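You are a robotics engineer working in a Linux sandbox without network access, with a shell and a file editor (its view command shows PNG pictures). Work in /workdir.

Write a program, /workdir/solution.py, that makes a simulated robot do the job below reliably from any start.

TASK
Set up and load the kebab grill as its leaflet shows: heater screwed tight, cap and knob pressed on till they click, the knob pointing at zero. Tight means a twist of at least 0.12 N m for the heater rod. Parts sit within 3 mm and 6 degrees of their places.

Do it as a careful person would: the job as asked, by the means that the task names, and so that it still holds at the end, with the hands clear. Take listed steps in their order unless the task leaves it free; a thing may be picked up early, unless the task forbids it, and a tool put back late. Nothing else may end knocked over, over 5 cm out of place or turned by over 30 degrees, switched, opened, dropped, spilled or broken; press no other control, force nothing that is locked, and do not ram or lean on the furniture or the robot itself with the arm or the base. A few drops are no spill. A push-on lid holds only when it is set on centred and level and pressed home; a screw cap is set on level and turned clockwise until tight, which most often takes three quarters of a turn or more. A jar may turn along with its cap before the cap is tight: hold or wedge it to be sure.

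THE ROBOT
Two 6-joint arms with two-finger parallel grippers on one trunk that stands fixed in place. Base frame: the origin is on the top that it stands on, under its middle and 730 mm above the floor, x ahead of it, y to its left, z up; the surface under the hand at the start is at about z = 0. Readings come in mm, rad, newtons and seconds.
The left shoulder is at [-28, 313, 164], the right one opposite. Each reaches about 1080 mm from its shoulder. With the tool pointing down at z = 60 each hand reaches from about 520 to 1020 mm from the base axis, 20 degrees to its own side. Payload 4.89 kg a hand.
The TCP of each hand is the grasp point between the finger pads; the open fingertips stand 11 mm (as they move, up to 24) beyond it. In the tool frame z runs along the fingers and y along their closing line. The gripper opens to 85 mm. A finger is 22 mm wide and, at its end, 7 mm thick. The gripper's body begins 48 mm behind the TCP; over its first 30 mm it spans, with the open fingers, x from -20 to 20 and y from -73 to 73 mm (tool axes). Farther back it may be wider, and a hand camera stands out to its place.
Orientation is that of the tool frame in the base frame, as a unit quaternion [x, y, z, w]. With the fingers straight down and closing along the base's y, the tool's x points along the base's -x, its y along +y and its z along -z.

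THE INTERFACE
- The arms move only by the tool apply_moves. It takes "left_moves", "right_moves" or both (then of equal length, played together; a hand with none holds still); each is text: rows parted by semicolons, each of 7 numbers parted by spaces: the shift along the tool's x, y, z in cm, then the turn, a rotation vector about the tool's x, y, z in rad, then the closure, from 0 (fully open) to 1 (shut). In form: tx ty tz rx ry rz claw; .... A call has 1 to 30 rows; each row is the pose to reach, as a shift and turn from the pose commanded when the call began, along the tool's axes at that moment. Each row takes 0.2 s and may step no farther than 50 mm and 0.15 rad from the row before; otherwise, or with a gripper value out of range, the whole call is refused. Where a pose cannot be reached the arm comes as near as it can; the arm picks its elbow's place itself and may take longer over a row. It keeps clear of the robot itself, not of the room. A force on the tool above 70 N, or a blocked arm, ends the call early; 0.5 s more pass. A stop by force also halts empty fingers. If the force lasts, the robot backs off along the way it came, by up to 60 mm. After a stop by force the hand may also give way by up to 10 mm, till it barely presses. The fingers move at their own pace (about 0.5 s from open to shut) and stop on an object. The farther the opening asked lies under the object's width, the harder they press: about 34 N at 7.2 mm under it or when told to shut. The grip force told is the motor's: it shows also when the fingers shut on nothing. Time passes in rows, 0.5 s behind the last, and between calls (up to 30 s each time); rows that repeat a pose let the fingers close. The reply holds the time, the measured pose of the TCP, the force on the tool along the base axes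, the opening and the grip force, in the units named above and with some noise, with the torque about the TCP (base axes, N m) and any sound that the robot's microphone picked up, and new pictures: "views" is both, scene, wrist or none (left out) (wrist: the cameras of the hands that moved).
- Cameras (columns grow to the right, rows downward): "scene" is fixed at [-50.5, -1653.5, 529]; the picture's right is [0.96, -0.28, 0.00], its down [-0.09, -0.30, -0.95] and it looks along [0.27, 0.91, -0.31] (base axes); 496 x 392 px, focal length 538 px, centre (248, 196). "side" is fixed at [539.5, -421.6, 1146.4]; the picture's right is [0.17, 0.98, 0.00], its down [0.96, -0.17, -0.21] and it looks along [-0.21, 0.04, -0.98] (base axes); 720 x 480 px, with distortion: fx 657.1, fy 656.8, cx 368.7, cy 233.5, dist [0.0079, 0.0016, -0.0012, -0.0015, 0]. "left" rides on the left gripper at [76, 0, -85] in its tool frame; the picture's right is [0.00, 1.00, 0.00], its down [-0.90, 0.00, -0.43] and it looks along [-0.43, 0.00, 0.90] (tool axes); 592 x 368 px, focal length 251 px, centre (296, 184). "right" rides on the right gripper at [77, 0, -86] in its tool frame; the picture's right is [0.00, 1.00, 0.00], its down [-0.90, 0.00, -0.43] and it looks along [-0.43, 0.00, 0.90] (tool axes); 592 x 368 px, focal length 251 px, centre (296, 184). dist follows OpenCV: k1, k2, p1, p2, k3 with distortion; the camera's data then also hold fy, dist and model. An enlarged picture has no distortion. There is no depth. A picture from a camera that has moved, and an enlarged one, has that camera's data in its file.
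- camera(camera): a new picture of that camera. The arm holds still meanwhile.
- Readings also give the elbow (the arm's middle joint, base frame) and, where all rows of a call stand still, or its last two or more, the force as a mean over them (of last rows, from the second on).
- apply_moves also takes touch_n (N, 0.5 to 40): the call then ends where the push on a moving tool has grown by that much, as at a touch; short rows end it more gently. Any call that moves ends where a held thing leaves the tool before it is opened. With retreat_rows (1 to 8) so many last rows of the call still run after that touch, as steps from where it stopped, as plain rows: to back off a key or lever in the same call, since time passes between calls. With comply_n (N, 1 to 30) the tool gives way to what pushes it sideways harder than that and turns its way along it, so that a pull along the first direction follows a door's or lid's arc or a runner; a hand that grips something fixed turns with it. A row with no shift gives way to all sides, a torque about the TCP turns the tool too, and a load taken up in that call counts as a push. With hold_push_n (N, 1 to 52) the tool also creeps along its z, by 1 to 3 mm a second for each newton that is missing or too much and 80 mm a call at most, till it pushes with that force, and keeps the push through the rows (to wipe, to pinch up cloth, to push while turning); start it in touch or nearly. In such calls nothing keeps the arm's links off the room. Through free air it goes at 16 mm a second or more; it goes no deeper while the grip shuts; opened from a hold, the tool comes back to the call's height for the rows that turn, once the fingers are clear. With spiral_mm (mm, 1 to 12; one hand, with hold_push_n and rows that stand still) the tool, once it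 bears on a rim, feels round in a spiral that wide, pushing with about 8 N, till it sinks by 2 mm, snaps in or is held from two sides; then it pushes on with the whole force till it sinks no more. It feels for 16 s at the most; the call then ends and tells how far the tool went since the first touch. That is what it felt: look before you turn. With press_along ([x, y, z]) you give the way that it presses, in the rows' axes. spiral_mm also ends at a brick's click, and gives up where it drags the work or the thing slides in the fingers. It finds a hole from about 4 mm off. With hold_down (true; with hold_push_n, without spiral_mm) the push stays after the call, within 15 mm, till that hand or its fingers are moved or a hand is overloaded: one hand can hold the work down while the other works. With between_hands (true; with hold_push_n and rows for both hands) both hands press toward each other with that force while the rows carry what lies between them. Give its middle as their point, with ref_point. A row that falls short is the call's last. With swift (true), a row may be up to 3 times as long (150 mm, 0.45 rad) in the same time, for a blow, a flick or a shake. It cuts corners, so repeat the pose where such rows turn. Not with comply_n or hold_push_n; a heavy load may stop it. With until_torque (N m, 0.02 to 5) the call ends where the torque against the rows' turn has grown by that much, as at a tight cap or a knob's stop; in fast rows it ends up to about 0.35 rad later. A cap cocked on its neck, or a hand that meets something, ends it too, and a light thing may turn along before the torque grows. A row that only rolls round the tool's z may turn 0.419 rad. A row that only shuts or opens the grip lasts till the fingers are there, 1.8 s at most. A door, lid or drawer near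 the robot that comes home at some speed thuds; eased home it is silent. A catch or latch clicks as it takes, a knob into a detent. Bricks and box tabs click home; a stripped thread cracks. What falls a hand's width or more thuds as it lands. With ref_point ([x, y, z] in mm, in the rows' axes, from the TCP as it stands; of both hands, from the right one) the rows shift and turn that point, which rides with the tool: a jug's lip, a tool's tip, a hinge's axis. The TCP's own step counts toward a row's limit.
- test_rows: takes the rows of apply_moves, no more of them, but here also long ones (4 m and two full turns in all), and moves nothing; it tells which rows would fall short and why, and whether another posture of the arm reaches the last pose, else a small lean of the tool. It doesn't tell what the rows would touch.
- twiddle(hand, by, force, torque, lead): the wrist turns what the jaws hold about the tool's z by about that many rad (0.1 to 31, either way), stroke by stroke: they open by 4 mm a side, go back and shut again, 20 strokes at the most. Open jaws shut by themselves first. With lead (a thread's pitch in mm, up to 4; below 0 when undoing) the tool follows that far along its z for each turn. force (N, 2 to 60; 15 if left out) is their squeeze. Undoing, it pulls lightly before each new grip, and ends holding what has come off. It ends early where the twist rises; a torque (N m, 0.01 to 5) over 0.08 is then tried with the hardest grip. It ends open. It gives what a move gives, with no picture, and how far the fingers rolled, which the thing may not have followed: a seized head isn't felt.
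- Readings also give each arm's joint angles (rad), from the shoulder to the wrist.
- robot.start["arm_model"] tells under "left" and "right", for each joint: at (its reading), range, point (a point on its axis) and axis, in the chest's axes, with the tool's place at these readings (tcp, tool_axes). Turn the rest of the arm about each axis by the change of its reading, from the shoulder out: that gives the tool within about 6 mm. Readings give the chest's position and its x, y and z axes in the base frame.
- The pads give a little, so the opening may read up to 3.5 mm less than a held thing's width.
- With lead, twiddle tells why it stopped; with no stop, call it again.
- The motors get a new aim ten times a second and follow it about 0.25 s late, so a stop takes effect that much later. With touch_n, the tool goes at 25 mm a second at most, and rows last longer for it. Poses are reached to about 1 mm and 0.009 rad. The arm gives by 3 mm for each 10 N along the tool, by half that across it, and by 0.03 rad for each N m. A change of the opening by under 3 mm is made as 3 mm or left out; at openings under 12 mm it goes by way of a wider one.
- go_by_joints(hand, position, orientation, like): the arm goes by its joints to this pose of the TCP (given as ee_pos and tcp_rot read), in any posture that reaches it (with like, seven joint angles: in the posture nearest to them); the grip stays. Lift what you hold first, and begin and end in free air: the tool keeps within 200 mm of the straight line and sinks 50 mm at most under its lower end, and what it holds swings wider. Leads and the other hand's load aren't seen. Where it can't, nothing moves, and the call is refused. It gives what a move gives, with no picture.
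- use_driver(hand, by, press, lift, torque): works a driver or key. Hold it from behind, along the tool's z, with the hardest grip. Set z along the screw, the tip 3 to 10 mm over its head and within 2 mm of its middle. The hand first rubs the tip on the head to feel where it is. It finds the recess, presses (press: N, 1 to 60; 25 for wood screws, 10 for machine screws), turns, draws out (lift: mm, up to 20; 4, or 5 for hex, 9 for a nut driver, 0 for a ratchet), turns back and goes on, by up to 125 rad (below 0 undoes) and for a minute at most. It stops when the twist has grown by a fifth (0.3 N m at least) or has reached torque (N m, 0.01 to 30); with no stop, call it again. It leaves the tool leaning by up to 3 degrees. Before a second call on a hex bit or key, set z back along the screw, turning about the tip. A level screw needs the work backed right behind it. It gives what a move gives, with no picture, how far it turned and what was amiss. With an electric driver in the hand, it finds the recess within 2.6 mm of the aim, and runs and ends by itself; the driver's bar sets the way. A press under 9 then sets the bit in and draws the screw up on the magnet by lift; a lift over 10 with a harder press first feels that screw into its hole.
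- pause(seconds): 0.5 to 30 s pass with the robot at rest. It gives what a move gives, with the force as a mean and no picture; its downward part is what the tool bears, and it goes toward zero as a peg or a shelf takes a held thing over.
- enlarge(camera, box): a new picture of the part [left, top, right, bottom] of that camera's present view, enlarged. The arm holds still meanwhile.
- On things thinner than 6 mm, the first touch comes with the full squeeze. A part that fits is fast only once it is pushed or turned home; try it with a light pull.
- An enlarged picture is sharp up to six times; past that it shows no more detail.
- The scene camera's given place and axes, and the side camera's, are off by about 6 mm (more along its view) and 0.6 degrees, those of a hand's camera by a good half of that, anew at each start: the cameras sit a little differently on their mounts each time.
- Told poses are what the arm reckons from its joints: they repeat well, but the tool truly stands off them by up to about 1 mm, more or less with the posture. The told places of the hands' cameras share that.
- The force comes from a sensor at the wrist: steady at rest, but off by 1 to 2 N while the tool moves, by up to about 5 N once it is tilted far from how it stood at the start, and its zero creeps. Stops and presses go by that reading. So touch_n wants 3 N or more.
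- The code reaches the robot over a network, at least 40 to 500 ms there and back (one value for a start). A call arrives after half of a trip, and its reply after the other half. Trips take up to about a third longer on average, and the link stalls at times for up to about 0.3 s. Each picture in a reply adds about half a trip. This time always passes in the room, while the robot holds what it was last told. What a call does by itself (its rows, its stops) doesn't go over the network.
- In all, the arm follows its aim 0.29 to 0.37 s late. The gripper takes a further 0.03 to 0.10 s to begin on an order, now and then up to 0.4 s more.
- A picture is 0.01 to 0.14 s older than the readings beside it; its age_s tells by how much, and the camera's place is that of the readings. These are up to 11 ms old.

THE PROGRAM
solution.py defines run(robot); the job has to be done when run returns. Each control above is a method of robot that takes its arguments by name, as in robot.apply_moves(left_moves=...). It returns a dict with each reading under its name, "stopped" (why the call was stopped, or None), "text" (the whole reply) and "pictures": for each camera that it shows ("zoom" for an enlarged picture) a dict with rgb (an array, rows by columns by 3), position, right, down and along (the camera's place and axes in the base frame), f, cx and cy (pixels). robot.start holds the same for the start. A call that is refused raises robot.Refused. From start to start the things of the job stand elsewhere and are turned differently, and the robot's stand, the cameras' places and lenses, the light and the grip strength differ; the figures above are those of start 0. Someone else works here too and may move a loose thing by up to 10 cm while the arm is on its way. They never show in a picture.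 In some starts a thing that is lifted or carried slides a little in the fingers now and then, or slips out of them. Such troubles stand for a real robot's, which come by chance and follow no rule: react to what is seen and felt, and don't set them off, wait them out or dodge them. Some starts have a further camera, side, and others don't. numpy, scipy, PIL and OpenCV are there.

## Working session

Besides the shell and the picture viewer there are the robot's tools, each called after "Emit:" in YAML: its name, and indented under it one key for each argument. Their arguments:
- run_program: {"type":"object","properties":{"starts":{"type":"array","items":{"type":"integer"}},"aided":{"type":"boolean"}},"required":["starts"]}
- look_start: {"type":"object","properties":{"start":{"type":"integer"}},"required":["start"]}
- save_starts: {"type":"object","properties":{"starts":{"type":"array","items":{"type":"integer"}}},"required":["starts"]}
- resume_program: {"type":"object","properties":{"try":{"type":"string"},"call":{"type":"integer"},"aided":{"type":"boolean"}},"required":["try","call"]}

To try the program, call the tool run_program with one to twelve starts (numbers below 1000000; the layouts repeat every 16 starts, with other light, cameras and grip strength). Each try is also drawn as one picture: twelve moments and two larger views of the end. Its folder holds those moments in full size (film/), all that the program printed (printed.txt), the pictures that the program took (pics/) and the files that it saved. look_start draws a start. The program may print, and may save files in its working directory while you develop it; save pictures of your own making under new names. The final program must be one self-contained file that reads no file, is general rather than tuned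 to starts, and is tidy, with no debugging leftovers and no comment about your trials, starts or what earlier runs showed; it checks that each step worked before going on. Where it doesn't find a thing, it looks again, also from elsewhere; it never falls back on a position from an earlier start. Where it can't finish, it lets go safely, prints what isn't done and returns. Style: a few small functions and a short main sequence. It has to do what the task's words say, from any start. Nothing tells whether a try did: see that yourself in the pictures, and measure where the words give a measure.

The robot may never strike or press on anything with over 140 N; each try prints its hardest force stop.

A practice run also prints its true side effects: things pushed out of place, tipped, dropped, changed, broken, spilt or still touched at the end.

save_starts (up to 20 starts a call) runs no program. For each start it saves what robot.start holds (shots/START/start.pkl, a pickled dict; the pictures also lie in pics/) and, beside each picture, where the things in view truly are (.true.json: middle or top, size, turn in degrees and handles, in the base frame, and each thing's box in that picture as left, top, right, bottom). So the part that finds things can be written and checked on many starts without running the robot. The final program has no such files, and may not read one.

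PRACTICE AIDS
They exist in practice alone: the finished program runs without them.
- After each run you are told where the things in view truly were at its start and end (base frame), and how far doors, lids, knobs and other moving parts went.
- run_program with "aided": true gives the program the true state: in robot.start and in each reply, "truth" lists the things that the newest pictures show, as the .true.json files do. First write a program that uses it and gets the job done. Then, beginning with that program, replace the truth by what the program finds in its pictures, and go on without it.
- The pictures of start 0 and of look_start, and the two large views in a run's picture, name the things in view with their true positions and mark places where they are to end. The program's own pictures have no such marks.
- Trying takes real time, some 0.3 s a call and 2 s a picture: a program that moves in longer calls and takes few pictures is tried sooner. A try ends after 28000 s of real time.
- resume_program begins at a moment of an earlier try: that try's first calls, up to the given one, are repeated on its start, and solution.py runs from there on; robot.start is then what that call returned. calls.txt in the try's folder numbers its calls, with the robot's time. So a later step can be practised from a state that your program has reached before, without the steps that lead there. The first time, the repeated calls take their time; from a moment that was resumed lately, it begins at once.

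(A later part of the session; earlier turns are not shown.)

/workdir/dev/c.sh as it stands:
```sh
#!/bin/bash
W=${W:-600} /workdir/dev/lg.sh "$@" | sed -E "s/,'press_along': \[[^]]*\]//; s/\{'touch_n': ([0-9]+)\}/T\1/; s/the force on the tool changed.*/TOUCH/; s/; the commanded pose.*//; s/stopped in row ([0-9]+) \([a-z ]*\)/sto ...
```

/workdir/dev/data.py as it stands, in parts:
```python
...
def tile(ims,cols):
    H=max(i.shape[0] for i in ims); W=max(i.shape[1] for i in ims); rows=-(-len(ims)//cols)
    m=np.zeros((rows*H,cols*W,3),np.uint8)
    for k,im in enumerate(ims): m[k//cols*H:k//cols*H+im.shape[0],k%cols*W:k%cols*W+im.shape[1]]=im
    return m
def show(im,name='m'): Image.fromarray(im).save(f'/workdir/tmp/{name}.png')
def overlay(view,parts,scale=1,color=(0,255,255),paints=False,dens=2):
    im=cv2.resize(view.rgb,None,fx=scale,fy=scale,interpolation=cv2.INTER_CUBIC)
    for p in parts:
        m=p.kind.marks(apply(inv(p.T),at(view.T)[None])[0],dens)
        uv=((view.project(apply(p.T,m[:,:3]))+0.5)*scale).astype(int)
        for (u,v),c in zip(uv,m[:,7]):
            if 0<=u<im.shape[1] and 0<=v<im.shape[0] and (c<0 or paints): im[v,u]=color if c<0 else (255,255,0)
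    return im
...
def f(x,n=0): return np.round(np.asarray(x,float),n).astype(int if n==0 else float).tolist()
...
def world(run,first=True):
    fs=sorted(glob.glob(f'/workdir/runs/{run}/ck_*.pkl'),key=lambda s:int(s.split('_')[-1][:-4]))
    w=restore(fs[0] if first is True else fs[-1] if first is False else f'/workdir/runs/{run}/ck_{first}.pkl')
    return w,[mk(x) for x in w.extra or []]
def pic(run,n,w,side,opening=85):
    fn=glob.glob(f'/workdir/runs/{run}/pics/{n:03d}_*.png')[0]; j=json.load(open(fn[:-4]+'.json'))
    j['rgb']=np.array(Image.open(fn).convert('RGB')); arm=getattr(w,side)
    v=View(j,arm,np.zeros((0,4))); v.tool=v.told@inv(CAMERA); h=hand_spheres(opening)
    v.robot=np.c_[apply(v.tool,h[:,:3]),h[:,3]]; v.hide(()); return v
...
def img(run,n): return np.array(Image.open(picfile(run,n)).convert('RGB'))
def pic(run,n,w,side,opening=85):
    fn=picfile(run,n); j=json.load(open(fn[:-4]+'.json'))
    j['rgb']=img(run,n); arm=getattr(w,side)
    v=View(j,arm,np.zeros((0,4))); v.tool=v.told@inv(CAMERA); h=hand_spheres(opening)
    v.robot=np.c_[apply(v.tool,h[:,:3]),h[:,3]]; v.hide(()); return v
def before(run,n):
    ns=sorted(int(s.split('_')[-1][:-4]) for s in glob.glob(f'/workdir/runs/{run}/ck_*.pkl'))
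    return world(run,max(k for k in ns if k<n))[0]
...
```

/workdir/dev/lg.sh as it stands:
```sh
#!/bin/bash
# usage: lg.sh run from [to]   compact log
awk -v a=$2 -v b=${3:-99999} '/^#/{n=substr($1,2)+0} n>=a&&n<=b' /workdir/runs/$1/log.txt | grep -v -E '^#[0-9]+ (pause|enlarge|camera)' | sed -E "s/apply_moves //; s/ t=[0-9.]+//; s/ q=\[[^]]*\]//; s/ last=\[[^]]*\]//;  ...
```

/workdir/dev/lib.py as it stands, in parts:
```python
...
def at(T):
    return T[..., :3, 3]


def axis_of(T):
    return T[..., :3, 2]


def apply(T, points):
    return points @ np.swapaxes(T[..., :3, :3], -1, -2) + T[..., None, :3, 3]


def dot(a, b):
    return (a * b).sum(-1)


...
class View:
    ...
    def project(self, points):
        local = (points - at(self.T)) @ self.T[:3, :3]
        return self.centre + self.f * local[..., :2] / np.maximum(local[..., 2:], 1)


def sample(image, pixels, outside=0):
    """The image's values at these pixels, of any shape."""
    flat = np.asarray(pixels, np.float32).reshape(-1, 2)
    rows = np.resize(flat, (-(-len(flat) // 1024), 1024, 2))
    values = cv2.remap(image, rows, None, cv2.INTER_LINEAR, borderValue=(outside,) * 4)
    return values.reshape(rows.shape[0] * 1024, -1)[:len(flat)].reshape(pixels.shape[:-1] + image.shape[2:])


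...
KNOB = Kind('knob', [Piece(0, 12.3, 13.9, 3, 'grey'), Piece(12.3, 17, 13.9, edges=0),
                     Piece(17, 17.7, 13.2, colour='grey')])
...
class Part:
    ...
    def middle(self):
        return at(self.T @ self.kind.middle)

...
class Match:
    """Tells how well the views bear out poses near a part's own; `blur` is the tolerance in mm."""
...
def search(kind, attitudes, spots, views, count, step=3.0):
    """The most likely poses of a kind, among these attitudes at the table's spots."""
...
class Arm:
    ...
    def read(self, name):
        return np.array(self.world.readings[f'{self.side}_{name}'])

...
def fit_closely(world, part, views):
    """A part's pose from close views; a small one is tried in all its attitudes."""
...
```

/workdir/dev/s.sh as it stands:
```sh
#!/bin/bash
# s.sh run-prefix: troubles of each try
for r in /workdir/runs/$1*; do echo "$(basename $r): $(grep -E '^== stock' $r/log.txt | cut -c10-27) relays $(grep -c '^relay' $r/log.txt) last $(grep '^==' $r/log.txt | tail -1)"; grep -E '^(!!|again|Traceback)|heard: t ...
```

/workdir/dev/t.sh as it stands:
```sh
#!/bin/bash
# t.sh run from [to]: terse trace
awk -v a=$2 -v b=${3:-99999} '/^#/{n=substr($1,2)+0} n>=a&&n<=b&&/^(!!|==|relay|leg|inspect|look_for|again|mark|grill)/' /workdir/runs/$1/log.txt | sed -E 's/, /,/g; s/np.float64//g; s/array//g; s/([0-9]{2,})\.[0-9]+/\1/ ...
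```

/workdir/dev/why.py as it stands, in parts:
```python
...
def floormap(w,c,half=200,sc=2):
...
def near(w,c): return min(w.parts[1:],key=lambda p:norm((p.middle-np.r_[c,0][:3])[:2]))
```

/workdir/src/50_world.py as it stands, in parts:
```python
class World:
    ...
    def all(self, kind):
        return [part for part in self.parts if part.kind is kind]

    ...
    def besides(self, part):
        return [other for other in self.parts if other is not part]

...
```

```bash
cd /workdir; W=1100 dev/s.sh 048; W=4500 dev/t.sh 048_start112 560
```

```text
048_start112: [1, 1, 1, 8, 1, 8] relays 21 last == skewer 3 1174 2566
128 no free place for skewer;144 fingers met something beside skewer;373 cup is not in hand;596 cup is not in hand;685 right HELD held thing left tool;983 skewer is not in hand;1010 skewer is not in hand;1037 skewer is not in hand;1064 skewer is not in hand;1091 skewer is not in hand;1118 skewer is not in hand;1147 skewer is not in hand;1174 skewer is not in hand;

048_start114: [1, 1, 1, 8, 1, 8] relays 7 last == knob 0 1143 2239
3x again: heater met something;134 heater met something;276 cup is not in hand;751 skewer is not in hand;#956 THUD;956 right HELD held thing left tool;#1046 THUD;1046 right HELD held thing left tool;

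048_start115: [1, 1, 1, 8, 1, 8] relays 11 last == knob 0 1301 2462
343 cup is not in hand;372 cup is not in hand;#536 THUD;536 right HELD held thing left tool;591 cup does not sit right;3x again: cup has slid too far in hand;623 cup has slid too far in hand;653 cup is not in hand;864 fingers met something beside skewer;#914 THUD;914 right HELD held thing left tool;

048_start117: [1, 1, 1, 8, 1, 8] relays 8 last == knob 0 997 2270
750 fingers met something beside skewer;

048_start119: [1, 1, 1, 8, 1, 8] relays 7 last == knob 0 1018 2156
555 a skewer is not where it was seen;636 skewer is not in hand;#696 THUD;696 right HELD held thing left tool;#885 THUD;

048_start124: [1, 1, 1, 8, 1, 8] relays 9 last == knob 1 1868 3829
903 a skewer is not where it was seen;1037 a knob is not where it was seen;1308 a knob is not where it was seen;1336 a knob is not where it was seen;1358 a knob is not where it was seen;1535 a knob is not where it was seen;1561 a knob is not where it was seen;1604 a knob is not where it was seen;1868 a knob is not where it was seen;

== cup 1 576 1434;i cup [481,47,0] [0,0,1] 0.7;leg 4.1 right [0.2,0,-0.9] 66;!! 596 the cup is not in the hand;== cup 1 596 1470;grill 0.4 [-0.3,0.2,0] -0.5;look_for cup [481,46,0] [(([551., 96.,  2.]),([-0.1,-0.3 , 0.9]),(0.4))];i cup [549,91,0] [0,0,1] 0.6;leg 4.2 right [0.2,0,-0.9] 66;== cup 0 638 1555;i sk [287,-529,38] [0.5,-0.8,-0.1] 0.4;INF;relay 7.6 right [-0.8,0.2,-0.4] [85,-269,14] [0.5,0.8,0];i sk [84,-271,14] [0.4,0.8,0] 0.4;leg 1.8 right [-0.6,0,-0.7] 30;!! 685 the right arm was held up: stopped in row 8 (right hand): the held thing left the tool; the commanded pose is now the measured one;== sk 8 685 1646;grill 0.5 [0.5,2.2,0] -1.3;look_for sk [225,-207,0] [(([ 177.,-257.,  21.]),([0.7 ,0.7,0]),(0.3))];i sk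 [422,-671,14] [0.5,0.8,0] 0.4;INF;relay 6.8 right [-1,0,0] [627,-55,14] [-0.8,-0.5,0];i sk [626,-57,14] [-0.8,-0.5,0] 0.4;leg 2.4 left [-0.6,0,-0.7] 30;== sk 7 764 1791;i sk [105,-483,14] [0.4,-0.9,0] 0.4;INF;relay 10 right [-0.8,0.2,-0.4] [85,-237,14] [0.5,0.8,0];i sk [84,-232,14] [0.5,0.8,0] 0.4;leg 2.7 right [-0.6,0,-0.7] 30;== sk 6 823 1907;i sk [403,-770,14] [-0.5,0.8,0] 0.4;INF;relay 6.8 right [-0.9,-0.2,0] [627,-144,14] [-0.8,0.5,0];i sk [625,-140,14] [-0.8,0.5,0] 0.3;leg 3.2 right [-0.6,0,-0.7] 30;== sk 5 882 2015;i sk [175,-255,24] [0.7,0.7,0] 0.4;leg 2.2 right [-0.6,0,-0.7] 30;== sk 4 913 2073;i sk [93,-727,7.2] [0.8,0.5,0.1] 0.4;INF;relay 5.5 right [-0.8,-0.5,0] [235,-267,24] [0.5,0.8,0];i sk [235,-268,24] [0.5,0.8,0] 0.5;leg 1.9 right [-0.6,0,-0.7] 30;== sk 3 966 2166;i sk [81,-819,14] [0.6,0.7,0] 0.4;INF;relay 15 right [-0.9,0,0.4] [444,-622,14] [-0.5,-0.8,0];!! 983 the sk is not in the hand;== sk 3 983 2207;grill 0.4 [-0.1,-0.5,0] 0;look_for sk [142,-754,0] [(([  82.,-819.,  17.]),([0.6,0.7,0]),(0.2))];i sk [81,-819,14] [0.6,0.7,0] 0.3;INF;relay 10 right [-1,0,0] [474,-592,14] [-0.5,-0.8,0];!! 1010 the sk is not in the hand;== sk 3 1010 2255;grill 0.4 [0,-0.3,0] 0;look_for sk [143,-755,0] [(([  81.,-819.,  11.]),([0.7 ,0.7,0]),(0.3))];i sk [82,-820,14] [0.6,0.7,0] 0.3;INF;relay 9.4 right [-0.9,-0.2,0] [474,-592,14] [-0.5,-0.8,0];!! 1037 the sk is not in the hand;== sk 3 1037 2307;grill 0.4 [0,-0.1,0] -0.2;look_for sk [144,-754,0] [(([  84.,-821.,  15.]),([0.6,0.7,0]),(0.2))];i sk [82,-820,14] [0.6,0.7,0] 0.2;INF;relay 9.4 right [-0.9,-0.2,0] [474,-592,14] [-0.5,-0.8,0];!! 1064 the sk is not in the hand;== sk 3 1064 2361;grill 0.4 [0,0,0] -0.1;look_for sk [144,-754,0] [(([  84.,-822.,  20.]),([0.6,0.7,0.  ]),(0.2))];i sk [83,-820,14] [0.6,0.7,0] 0.3;INF;relay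 9.4 right [-0.9,-0.2,0] [474,-592,14] [-0.5,-0.8,0];!! 1091 the sk is not in the hand;== sk 3 1091 2414;grill 0.4 [0,0.1,0] -0.2;look_for sk [145,-755,0] [(([  84.,-820.,  13.]),([0.7 ,0.7,0]),(0.3))];i sk [83,-821,14] [0.6,0.7,0] 0.3;INF;relay 9.3 right [-0.9,-0.2,0] [474,-592,14] [-0.5,-0.8,0];!! 1118 the sk is not in the hand;== sk 3 1118 2463;grill 0.4 [-0.1,0,0] -0.2;look_for sk [146,-755,0] [(([  82.,-821.,  23.]),([ 0.7 , 0.7,0]),(0.2))];i sk [83,-821,14] [0.7,0.7,0] 0.3;INF;relay 9.3 right [-0.9,-0.2,0] [474,-592,14] [-0.5,-0.8,0];!! 1147 the sk is not in the hand;== sk 3 1147 2517;grill 0.4 [0,0,0] -0.1;look_for sk [146,-756,0] [(([  84.,-821.,  14.]),([0.6,0.7,0]),(0.3))];i sk [83,-820,14] [0.7,0.7,0] 0.3;INF;relay 9.6 right [-0.9,-0.2,0] [444,-562,14] [-0.5,-0.8,0];!! 1174 the sk is not in the hand;== sk 3 1174 2566;
```

```bash
cd /workdir; for r in "978 983" "1005 1010" "1033 1037" "1170 1174"; do C=175 dev/c.sh 048_start112 $r; done; grep -n -i -E "heard" runs/048_start112/log.txt | sed -E 's/^[0-9]+:(#[0-9]+).*(heard[^/]*).*/\1 \2/'; cd dev; cat > _a.py <<'E'
from why import *
run='048_start112'
w=before(run,1010); p=near(w,(143,-755))
ims=[img(run,n) for n in (968,976,1003,1030,1167)]
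show(tile([floormap(w,p.middle,120,2)[56:-56,:]]+ims,3))
E
python3 _a.py
```

```text
check skewer 0.34 [0.1,0.25,0.0]
#979 right T6 rows=12 p=[129.2,-767.9,56.1] F=[1.7,-0.2,1.9] M=[-0.08,0.29,0.08] o=40.8 g=0.0
#980 right T4 rows=10 p=[129.9,-767.7,35.9] F=[1.2,-0.5,1.9] M=[-0.04,0.24,0.08] o=40.8 g=0.1
#981 right  rows=1 p=[129.9,-767.7,35.9] F=[1.0,-0.5,2.1] M=[-0.04,0.22,0.08] o=33.9 g=0.0
#982 right  rows=1 p=[129.9,-767.7,36.0] F=[1.2,-0.6,2.2] M=[-0.03,0.24,0.09] o=30.7 g=0.3
#983 right  rows=1 p=[129.8,-768.0,36.6] F=[1.1,-0.8,3.2] M=[0.01,0.22,0.1] o=23.2 g=40.4
!! 983 the skewer is not in the hand
== skewer 3 983 2207
check skewer 0.25 [-0.5,-1.04,0.0]
#1006 right T6 rows=12 p=[140.7,-758.3,53.5] F=[0.2,0.4,0.8] M=[-0.05,0.04,0.03] o=41.3 g=0.1
#1007 right T4 rows=10 p=[140.9,-758.1,32.7] F=[-0.2,0.2,0.9] M=[-0.04,-0.02,0.04] o=41.3 g=0.1
#1008 right  rows=1 p=[140.9,-758.1,32.7] F=[-0.2,0.4,0.7] M=[-0.08,-0.02,0.04] o=33.9 g=0.0
#1009 right  rows=1 p=[140.9,-758.1,32.7] F=[-0.2,0.3,0.7] M=[-0.05,-0.02,0.04] o=30.1 g=0.1
#1010 right  rows=1 p=[140.9,-758.2,33.7] F=[0.0,0.7,0.3] M=[-0.11,0.02,0.03] o=25.9 g=0.1
!! 1010 the skewer is not in the hand
== skewer 3 1010 2255
#1033 right T6 rows=11 p=[149.1,-763.3,50.3] F=[0.9,0.3,0.9] M=[-0.07,0.12,0.03] o=40.8 g=0.1
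#1034 right T4 rows=11 p=[145.7,-759.4,29.9] F=[1.0,0.1,1.3] M=[-0.05,0.13,0.04] o=40.8 g=0.0
#1035 right  rows=1 p=[145.7,-759.4,29.9] F=[0.8,0.0,1.3] M=[-0.05,0.1,0.04] o=33.6 g=0.0
#1036 right  rows=1 p=[145.7,-759.4,29.9] F=[0.9,0.0,1.2] M=[-0.05,0.12,0.04] o=30.7 g=0.0
#1037 right  rows=1 p=[145.7,-759.4,29.8] F=[0.8,0.0,1.1] M=[-0.04,0.1,0.04] o=25.6 g=0.1
!! 1037 the skewer is not in the hand
== skewer 3 1037 2307
#1170 right T6 rows=11 p=[151.1,-765.8,50.1] F=[1.2,0.5,1.2] M=[-0.13,0.15,0.05] o=40.8 g=0.0
#1171 right T4 rows=11 p=[147.2,-761.1,30.3] F=[1.2,0.4,1.5] M=[-0.11,0.14,0.05] o=40.8 g=0.1
#1172 right  rows=1 p=[147.2,-761.1,30.4] F=[1.4,0.3,1.2] M=[-0.09,0.16,0.05] o=33.6 g=0.1
#1173 right  rows=1 p=[147.2,-761.1,30.3] F=[1.3,0.5,1.2] M=[-0.11,0.16,0.06] o=30.7 g=0.0
#1174 right  rows=1 p=[147.2,-761.1,30.3] F=[1.5,0.2,1.2] M=[-0.07,0.18,0.05] o=25.6 g=0.1
!! 1174 the skewer is not in the hand
== skewer 3 1174 2566
#323 heard: snap
```

View /workdir/tmp/m.png

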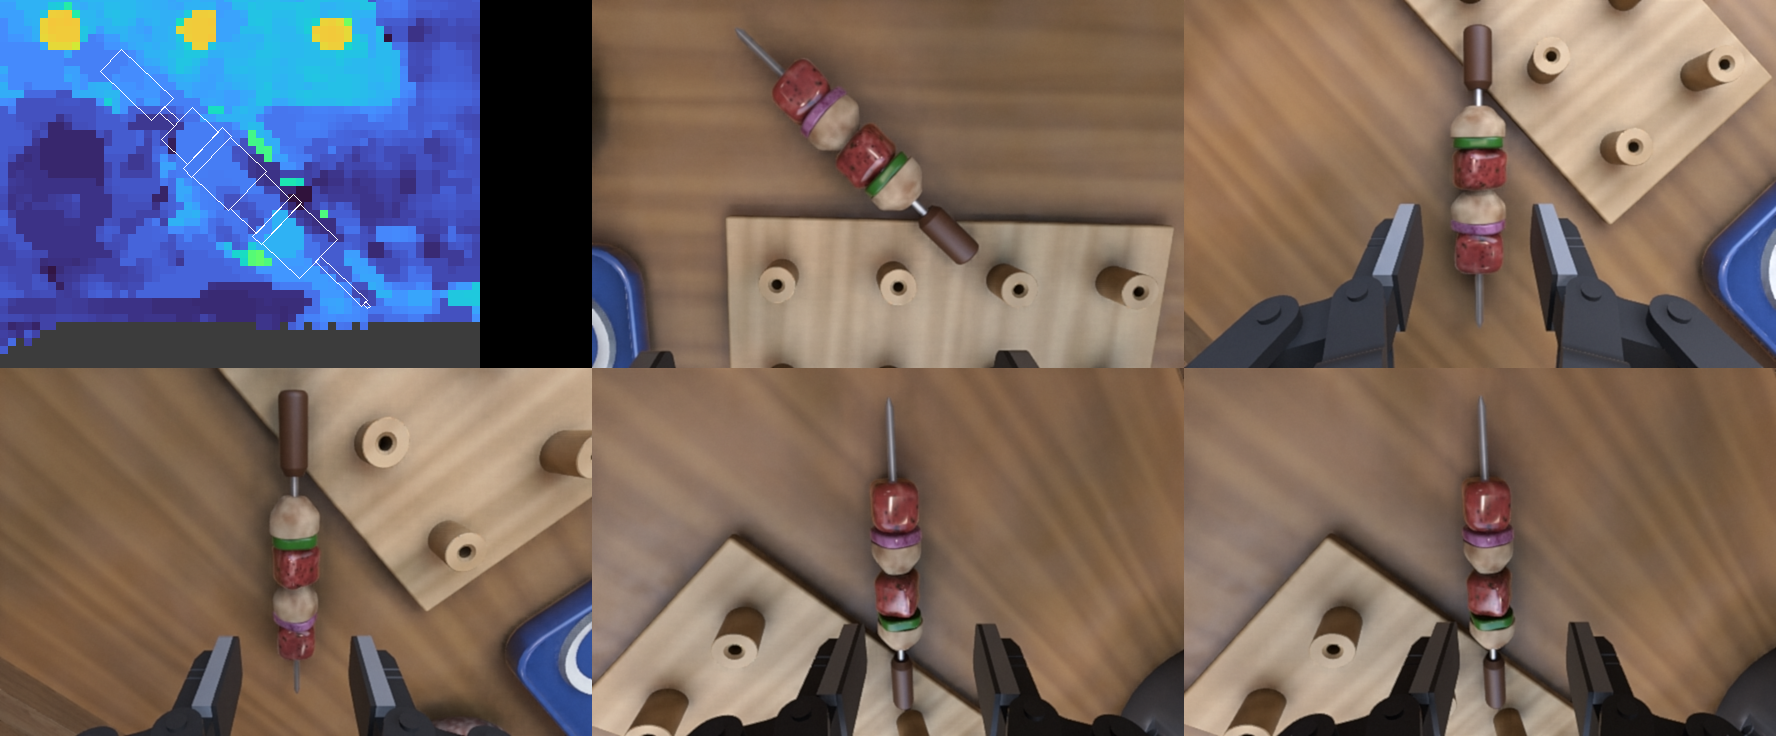

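```bash
cd /workdir/dev; cat > _a.py <<'E'
import glob,re,collections
rows=collections.defaultdict(list)
for run in sorted(glob.glob('/workdir/runs/04[3-8]*')):
    L=open(run+'/log.txt').read().split('\n')
    st=[l.split()[1] for l in L if l.startswith('strength')]
    for i,l in enumerate(L):
        if l.startswith('check skewer') and L[i+1].startswith('#'):
            seq=[]
            for m in L[i+1:i+9]:
                if not m.startswith('#'): break
                if 'rows=1 ' in m or len(seq)>2:
                    seq.append((float(re.search(r' o=([0-9.]+)',m)[1]),float(re.search(r' g=([0-9.]+)',m)[1]),re.search(r'last=\[([^]]*)\]',m)[1].split()[-1]))
            o=float(re.search(r' o=([0-9.]+)',L[i+1])[1])
            if seq and o>32: rows[run.split('/')[-1][4:]+' '+'/'.join(st)].append(' '.join(f'{a:.1f}:{b:.0f}' for a,b,c in seq[1:4]))
for k,v in rows.items(): print(k,' | '.join(v[:6]))
E
python3 _a.py
```

```text
start24 42.6/40.7 30.9:1 27.9:14 27.9:14 | 30.9:0 28.5:14 28.5:14
start29 18.0/18.5 30.8:1 28.9:22 28.9:23
start30 48.8/46.8 30.1:0 28.5:14 28.5:14 | 30.7:0 28.5:11 28.5:12
start32 28.0/34.6 31.3:0 29.2:24 29.2:24 | 30.8:0 28.8:24 28.8:24 | 30.8:1 28.8:24 28.8:24 | 30.8:0 28.1:20 28.1:20
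start37 19.3/19.5 28.4:21 | 30.8:0 28.0:16 28.0:16 | 30.8:1 28.8:21 28.8:20
start39 49.4/49.5 30.8:0 28.8:17 28.8:17 | 30.8:0 28.8:11 28.8:12
start40 34.2/34.4 30.7:0 28.3:14 28.3:14 | 30.5:1 28.8:19 28.8:19
start44 35.1/35.2 31.2:0 28.1:15 28.1:15 | 30.4:0 28.5:18 28.5:18 | 30.8:0 28.9:19 28.9:19
start47 28.7/29.1 30.8:1 29.2:22 29.2:23 | 30.8:0 29.2:27 29.2:22 | 30.8:1 29.2:22 29.2:22 | 30.8:0 28.0:22 28.0:22 | 30.8:0 28.0:20 28.0:20
start34 36.8/37.3 30.8:0 29.3:25 29.3:25 | 30.4:0 27.9:17 27.9:18 | 30.4:0 27.9:19 27.9:19 | 30.8:0 28.8:24 28.8:24
start35 21.0/23.0 30.4:1 29.2:17 29.2:17 | 30.8:0 29.2:17 29.2:17 | 30.8:0 28.1:15 28.1:15 | 30.8:0 28.8:18 28.8:17 | 30.8:0 28.1:16 28.1:15 | 30.8:0 28.1:15 28.1:15
start41 19.4/19.5 30.0:0 27.7:19 27.7:19 | 31.2:0 28.1:23 28.1:23 | 30.4:1 28.5:23 28.5:24 | 30.8:0 28.9:24 28.9:24
start42 23.5/24.9 30.8:0 28.0:20 28.0:20 | 28.0:21 | 30.4:1 28.8:24 28.8:25
start56 30.5/29.3 31.2:0 29.3:23 29.3:24 | 30.8:0 28.8:21 28.8:21 | 30.8:0 28.8:23 28.8:23 | 30.8:0 28.8:23 28.8:24
start33 19.5/20.3 30.7:0 28.9:27 28.9:26 | 30.7:0 27.8:26 27.8:27 | 30.7:1 28.9:27 28.5:26
start36 37.7/37.7 30.8:0 29.3:19 29.3:20 | 30.8:1 29.3:21 29.3:21 | 30.8:1 28.8:21 28.8:21 | 30.4:0 28.4:15 28.4:15
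start43 32.5/33.2 30.8:0 29.2:19 29.2:19 | 30.4:0 28.0:12 28.0:12 | 30.4:0 28.4:16 28.4:16 | 30.4:0 28.8:16 28.8:16 | 30.8:1 29.2:18 29.2:18
start53 34.1/30.5 30.0:1 28.5:22 28.5:22 | 30.8:0 28.1:19 28.1:19 | 30.4:0 28.1:19 28.1:20
start58 35.5/34.6 30.7:0 28.1:16 28.1:16 | 30.7:0 28.1:13 28.1:12 | 30.5:0 28.1:12 28.1:13
start102 36.0/35.6 31.2:0 29.2:20 29.2:19 | 31.2:1 29.2:19 29.2:19 | 30.8:0 29.2:19 29.2:19 | 30.4:1 28.9:16 28.3:15 | 30.4:1 29.2:17 29.2:17
start104 23.0/24.9 30.8:0 27.9:17 27.9:17 | 30.8:1 29.3:18 29.3:18 | 30.8:0 28.9:19 28.9:18 | 30.4:0 27.9:18 27.9:18
start107 32.4/33.7 30.8:0 28.3:17 28.3:16 | 30.0:0 28.1:16 28.1:15 | 30.8:0 28.3:19 28.3:20 | 30.8:0 27.6:16 27.6:15 | 30.8:0 28.1:17 28.1:15
start109 34.7/43.9 30.8:0 28.0:15 28.0:15 | 30.8:0 28.8:18 28.8:19 | 30.4:0 28.4:13 28.0:11 | 30.4:0 28.8:19 28.8:19 | 30.8:0 28.0:16 28.0:16
start110 29.7/31.5 30.8:0 28.8:24 28.8:24 | 31.2:1 28.8:24 28.8:24 | 30.8:0 28.0:22 28.0:21
start111 21.3/19.6 31.2:0 27.9:18 27.9:16
start112 48.3/52.1 30.4:2 28.0:12 28.0:12 | 30.7:0 28.0:16 28.0:16 | 30.7:0 28.0:19 28.0:20 | 30.7:0 23.2:40 | 30.1:0 25.9:0 | 30.7:0 25.6:0
start114 37.1/32.8 30.9:2 28.5:26 28.5:26 | 30.9:0 27.6:25 27.6:25 | 27.6:23
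start115 43.5/41.4 31.3:0 29.2:21 29.2:21 | 30.9:0 29.2:19 29.2:19 | 30.9:1 29.2:20 29.2:20 | 30.9:0 29.2:21 29.2:20 | 30.9:1 29.2:19 29.2:18 | 30.9:1 29.2:21 29.2:20
start117 27.6/27.3 30.7:0 28.8:22 28.8:22 | 30.7:1 28.8:21 28.8:21 | 30.4:1 28.8:21 28.8:21 | 30.7:0 28.8:19 28.8:20
start119 32.1/32.0 29.9:0 26.8:14 26.8:13 | 30.7:0 28.1:22 28.1:22 | 30.7:0 28.9:22 28.9:22 | 30.7:0 28.3:20 28.3:20
start124 37.5/39.6 30.5:0 28.4:16 28.4:16 | 28.4:16 | 30.5:1 29.2:18 29.2:18 | 30.0:0 28.4:17 28.4:16
```

```bash
cd /workdir; grep -E '^#(98[0-5]|100[89]|1010) ' runs/048_start112/log.txt | cut -c1-330; head -5 runs/048_start112/calls.txt | cut -c1-300; grep -E '^ *(982|983|984|1010)\b' runs/048_start112/calls.txt | cut -c1-300; grep -E '^strength' runs/048_start112/log.txt; ls runs/048_start112/film
```

```text
#980 apply_moves right {'touch_n': 4} rows=10 last=[-0.82 0.05 1.81 -0.00 -0.00 -0.00 0.52] t=2589.0 p=[129.9, -767.7, 35.9] q=[-1.9, 0.11, 2.3, 2.01, 1.39, 0.4] F=[1.2, -0.5, 1.9] M=[-0.04, 0.24, 0.08] o=40.8 g=0.1 | 
#981 apply_moves right  rows=1 last=[0.00 0.00 0.00 0.00 0.00 0.00 0.60] t=2590.4 p=[129.9, -767.7, 35.9] q=[-1.9, 0.11, 2.3, 2.01, 1.39, 0.4] F=[1.0, -0.5, 2.1] M=[-0.04, 0.22, 0.08] o=33.9 g=0.0 | 
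#982 apply_moves right  rows=1 last=[0.00 0.00 0.00 0.00 0.00 0.00 0.64] t=2591.7 p=[129.9, -767.7, 36.0] q=[-1.9, 0.11, 2.3, 2.01, 1.39, 0.4] F=[1.2, -0.6, 2.2] M=[-0.03, 0.24, 0.09] o=30.7 g=0.3 | 
#983 apply_moves right  rows=1 last=[0.00 0.00 0.00 0.00 0.00 0.00 0.70] t=2593.2 p=[129.8, -768.0, 36.6] q=[-1.9, 0.11, 2.3, 2.01, 1.39, 0.4] F=[1.1, -0.8, 3.2] M=[0.01, 0.22, 0.1] o=23.2 g=40.4 | 
#984 apply_moves right  rows=1 last=[0.00 0.00 0.00 0.00 0.00 0.00 0.57] t=2594.7 p=[129.8, -768.0, 36.5] q=[-1.9, 0.11, 2.3, 2.01, 1.39, 0.4] F=[1.2, -0.5, 2.1] M=[-0.05, 0.24, 0.08] o=37.1 g=0.0 | 
#985 apply_moves right  rows=7 last=[3.17 -0.01 -6.80 0.00 0.00 0.00 0.57] t=2597.2 p=[129.8, -767.5, 111.8] q=[-1.9, -0.04, 2.21, 1.77, 1.39, 0.4] F=[1.2, -0.3, 1.0] M=[-0.03, 0.19, 0.05] o=37.1 g=0.0 | 
#1008 apply_moves right  rows=1 last=[0.00 0.00 0.00 0.00 0.00 0.00 0.60] t=2653.8 p=[140.9, -758.1, 32.7] q=[-1.73, -0.03, 2.53, 2.5, 1.57, 0.6] F=[-0.2, 0.4, 0.7] M=[-0.08, -0.02, 0.04] o=33.9 g=0.0 | 
#1009 apply_moves right  rows=1 last=[0.00 0.00 0.00 0.00 0.00 0.00 0.64] t=2655.8 p=[140.9, -758.1, 32.7] q=[-1.73, -0.03, 2.53, 2.5, 1.57, 0.6] F=[-0.2, 0.3, 0.7] M=[-0.05, -0.02, 0.04] o=30.1 g=0.1 | 
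#1010 apply_moves right  rows=1 last=[0.00 0.00 0.00 0.00 0.00 0.00 0.70] t=2657.3 p=[140.9, -758.2, 33.7] q=[-1.73, -0.04, 2.53, 2.5, 1.57, 0.6] F=[0.0, 0.7, 0.3] M=[-0.11, 0.02, 0.03] o=25.9 g=0.1 | 
1 1.7 s apply_moves
2 3.6 s apply_moves
3 5.3 s apply_moves
4 7.2 s apply_moves
5 9.2 s apply_moves
982 2591.7 s apply_moves
983 2593.2 s apply_moves
984 2594.7 s apply_moves
1010 2657.3 s apply_moves
strength 48.3
strength 52.1
00_0s.png
01_61s.png
02_150s.png
03_279s.png
04_440s.png
05_735s.png
06_1049s.png
07_1367s.png
08_1685s.png
09_2077s.png
10_2553s.png
11_3087s.png
```

```bash
cd /workdir; W=3800 dev/t.sh 048_start124 1020 | sed -E 's/look_for knob \[[^]]*\] \[\];/./g'; cd dev; cat > _a.py <<'E'
from why import *
run='048_start124'
w,views=world(run,True); k=w.all(KNOB)[0]; print(f(at(k.T)),f(axis_of(k.T),1),k.score)
ims=[np.array(Image.open(x).convert('RGB')) for x in sorted(glob.glob(f'/workdir/runs/{run}/film/*.png'))]
show(tile([ims[0],ims[8],ims[-1],img(run,1033)],2))
E
python3 _a.py
```

```text
i knob [392,209,23] [0.5,0.8,0] 0.3;!! 1037 a knob is not where it was seen;== knob 1 1037 2257;grill 0.4 [0,-0.1,0] 0;..................................look_for knob [570,-434,0] [(([ 426.,-463.,  12.]),([ 0, 1.  ,0]),(0.4))];i knob [431,-469,0] [0,0,1] 0.2;!! 1308 a knob is not where it was seen;== knob 1 1308 2785;grill 0.4 [-0.2,0.3,0] 0;..look_for knob [570,-434,0] [(([ 431.,-463.,  17.]),([ 0, 1.  ,0]),(0.4))];i knob [431,-456,23] [0,1,0] 0.2;!! 1336 a knob is not where it was seen;== knob 1 1336 2826;grill 0.4 [0.1,0.2,0] 0.1;.look_for knob [400,-434,0] [(([ 528.,-237.,  21.]),([0.9,0,0.1]),(0.5))];i knob [532,-235,24] [0.9,0,0] 0.2;!! 1358 a knob is not where it was seen;== knob 1 1358 2859;grill 0.4 [0.1,0.1,0] 0.2;.......................look_for knob [400,-434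,0] [(([ 261.,-600.,   7.]),([ 0.  , 1.  ,0]),(0.5))];i knob [247,-598,5.3] [0.1,0.9,-0.1] 0.1;!! 1535 a knob is not where it was seen;== knob 1 1535 3204;grill 0.4 [0,0.3,0] 0;.look_for knob [230,-654,0] [(([ 204.,-653.,  16.]),([ 1.  , 0.  ,0]),(0.3))];i knob [218,-649,13] [-0.9,0,-0.2] 0.3;!! 1561 a knob is not where it was seen;== knob 1 1561 3249;grill 0.4 [0,0.1,0] 0;....look_for knob [230,-434,0] [(([ 377.,-535.,  22.]),([0.9,0,0.1]),(0.4))];i knob [396,-529,13] [-1,0,0] 0.3;!! 1604 a knob is not where it was seen;== knob 1 1604 3321;grill 0.4 [-0.1,0.2,0] 0;....................look_for knob [230,665,0] []

[363, 232, 5] [-0.0, -0.0, 1.0] 0.5795847768861448
```

View /workdir/tmp/m.png

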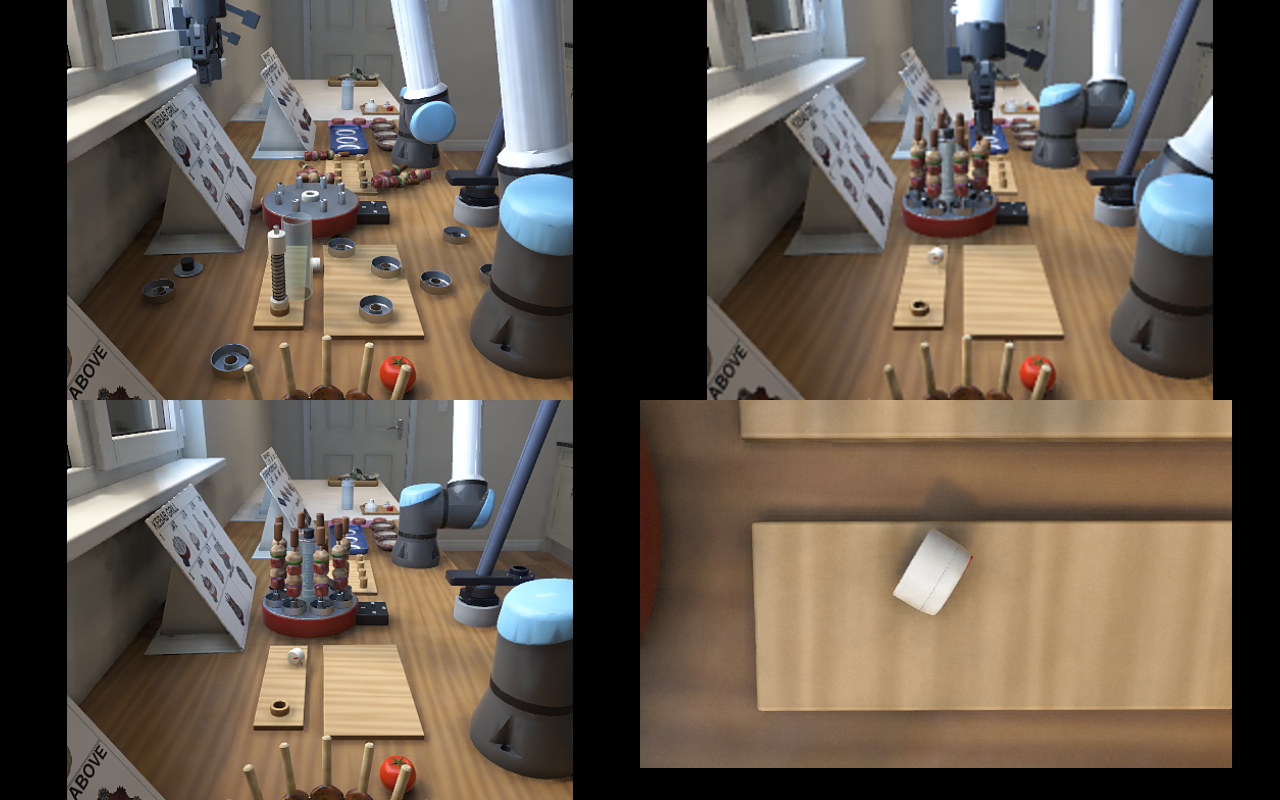

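```bash
cd /workdir; for r in runs/03[5-9]* runs/04*; do grep -E '^inspect knob' $r/log.txt | sed -E 's/inspect knob //; s/ moved.*//; s/, /,/g; s/([0-9]{2,})\.[0-9]+/\1/g' | python3 -c "
import sys
o=[]
for l in sys.stdin:
    p,a,s=l.split(); z=eval(a)[2]; o.append(('U' if z>.8 else 'O' if z<-.8 else 'L')+s[2:].ljust(2,'0'))
if o: print('$(basename $r)'.replace('_start','/'),' '.join(o),end='; ')"; done; echo; awk '/^#/{n=substr($1,2)+0} n>=1030&&n<=1037&&!/^#/' runs/048_start124/log.txt | cut -c1-100; cd dev; cat > _a.py <<'E'
from why import *
run='048_start124'
w=before(run,1033); k=w.all(KNOB)[0]
side=[l.split()[2] for l in open(f'/workdir/runs/{run}/log.txt') if l.startswith('#1037 ')][0]
vs=[pic(run,n,w,side) for n in (1033,1037)]
fit=fit_closely(w,k,vs); print(f(at(fit.T)),f(axis_of(fit.T),2),fit.score)
m=Match(fit,vs,0.35,w.besides(k)); sums={}
for view,image,number,marks,gains in m.terms:
    values=sample(image,view.project(apply(fit.T,marks[:,:3]))); e=dot(values[...,:-1],gains); print(number,len(marks),e.mean().round(2))
    if number>=0: px=sample(view.rgb,view.project(apply(fit.T,marks[:,:3]))); print(np.median(px,0))
c=[(v.project(fit.middle[None])[0]*4).astype(int) for v in vs]
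show(tile([overlay(v,[fit],4,paints=True,dens=4)[y-250:y+250,x-250:x+250] for v,(x,y) in zip(vs,c)],2))
E
python3 _a.py
```

```text
035/12 L44 L41 L43; 035/8 U96; 036/22 U90; 036/24 U83; 037/17 U82; 037/20 U89; 037/23 U85 U78 U85 U68 U77 U64 U75 U75 U75 U80 U64 U64 U66 U74 U63 U61 U63 U65 U67 U61 U62 U63 U60 U60; 037/26 U87 U77 U77 U63 U63 U76 U78 U70 U72 U64 U74 U62 U68 U69 U76 U68 U65 U64 U60 U59 U63 U61 U60 U64; 037/27 U88; 043/29 U78; 043/30 U86; 044/32 U89; 044/37 U84 U76 U75 U82 U75 U77 U72 U74; 044/39 U85 U74; 044/44 U45 U45 L56 L40 L40 U69; 044/47 U81; 045/34 U85 U64; 045/35 U94 U87 U82 U83 U78 U81 U85 U77 L50; 045/41 U88; 045/56 U92; 046/33 U82 U61 U62 U69; 046/36 U85; 046/43 U78; 046/53 U78; 046/58 U86 U72 U57; 047/102 U78; 047/104 U66 U82; 047/107 U85 U81; 047/109 U77 U61; 047/110 U85; 047/111 U81; 048/114 U81; 048/115 U82; 048/117 U85; 048/119 U75; 048/124 L49 L35 U23 L22 L25 L16 L34 L31 L36; 
  rest 0.31 0.28 9.31 [0.5, 0.86, 0.04]
  rest 0.25 0.23 18.33 [-0.01, -0.06, 1.0]
  rest 0.11 0.03 10.1 [0.96, 0.02, -0.28]
  rest 0.18 0.05 12.51 [0.99, 0.01, -0.11]
  rest 0.32 0.28 9.94 [0.5, 0.86, 0.04]
  rest 0.32 0.28 9.62 [0.5, 0.86, 0.04]
  rest 0.31 0.28 9.89 [0.5, 0.86, 0.04]
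  rest 0.11 0.06 10.78 [-0.01, 0.95, -0.32]
  rest 0.16 0.06 14.66 [-0.71, 0.59, -0.4]
  rest 0.15 0.06 14.85 [-0.72, 0.57, -0.39]
  rest 0.22 0.17 13.83 [0.11, 0.24, -0.96]
inspect knob [392.86, 209.58, 23.9] [0.51, 0.86, 0.0] 0.35 moved 3.12
!! 1037 a knob is not where it was seen
== knob 1 1037 2257
[361, 251, 17] [0.99, 0.01, -0.1] 0.14711860887169817
-1 107 0.5
7 41 0.02
[132. 100.  71.]
-1 101 0.49
7 40 0.03
[118.5  89.   66. ]
```

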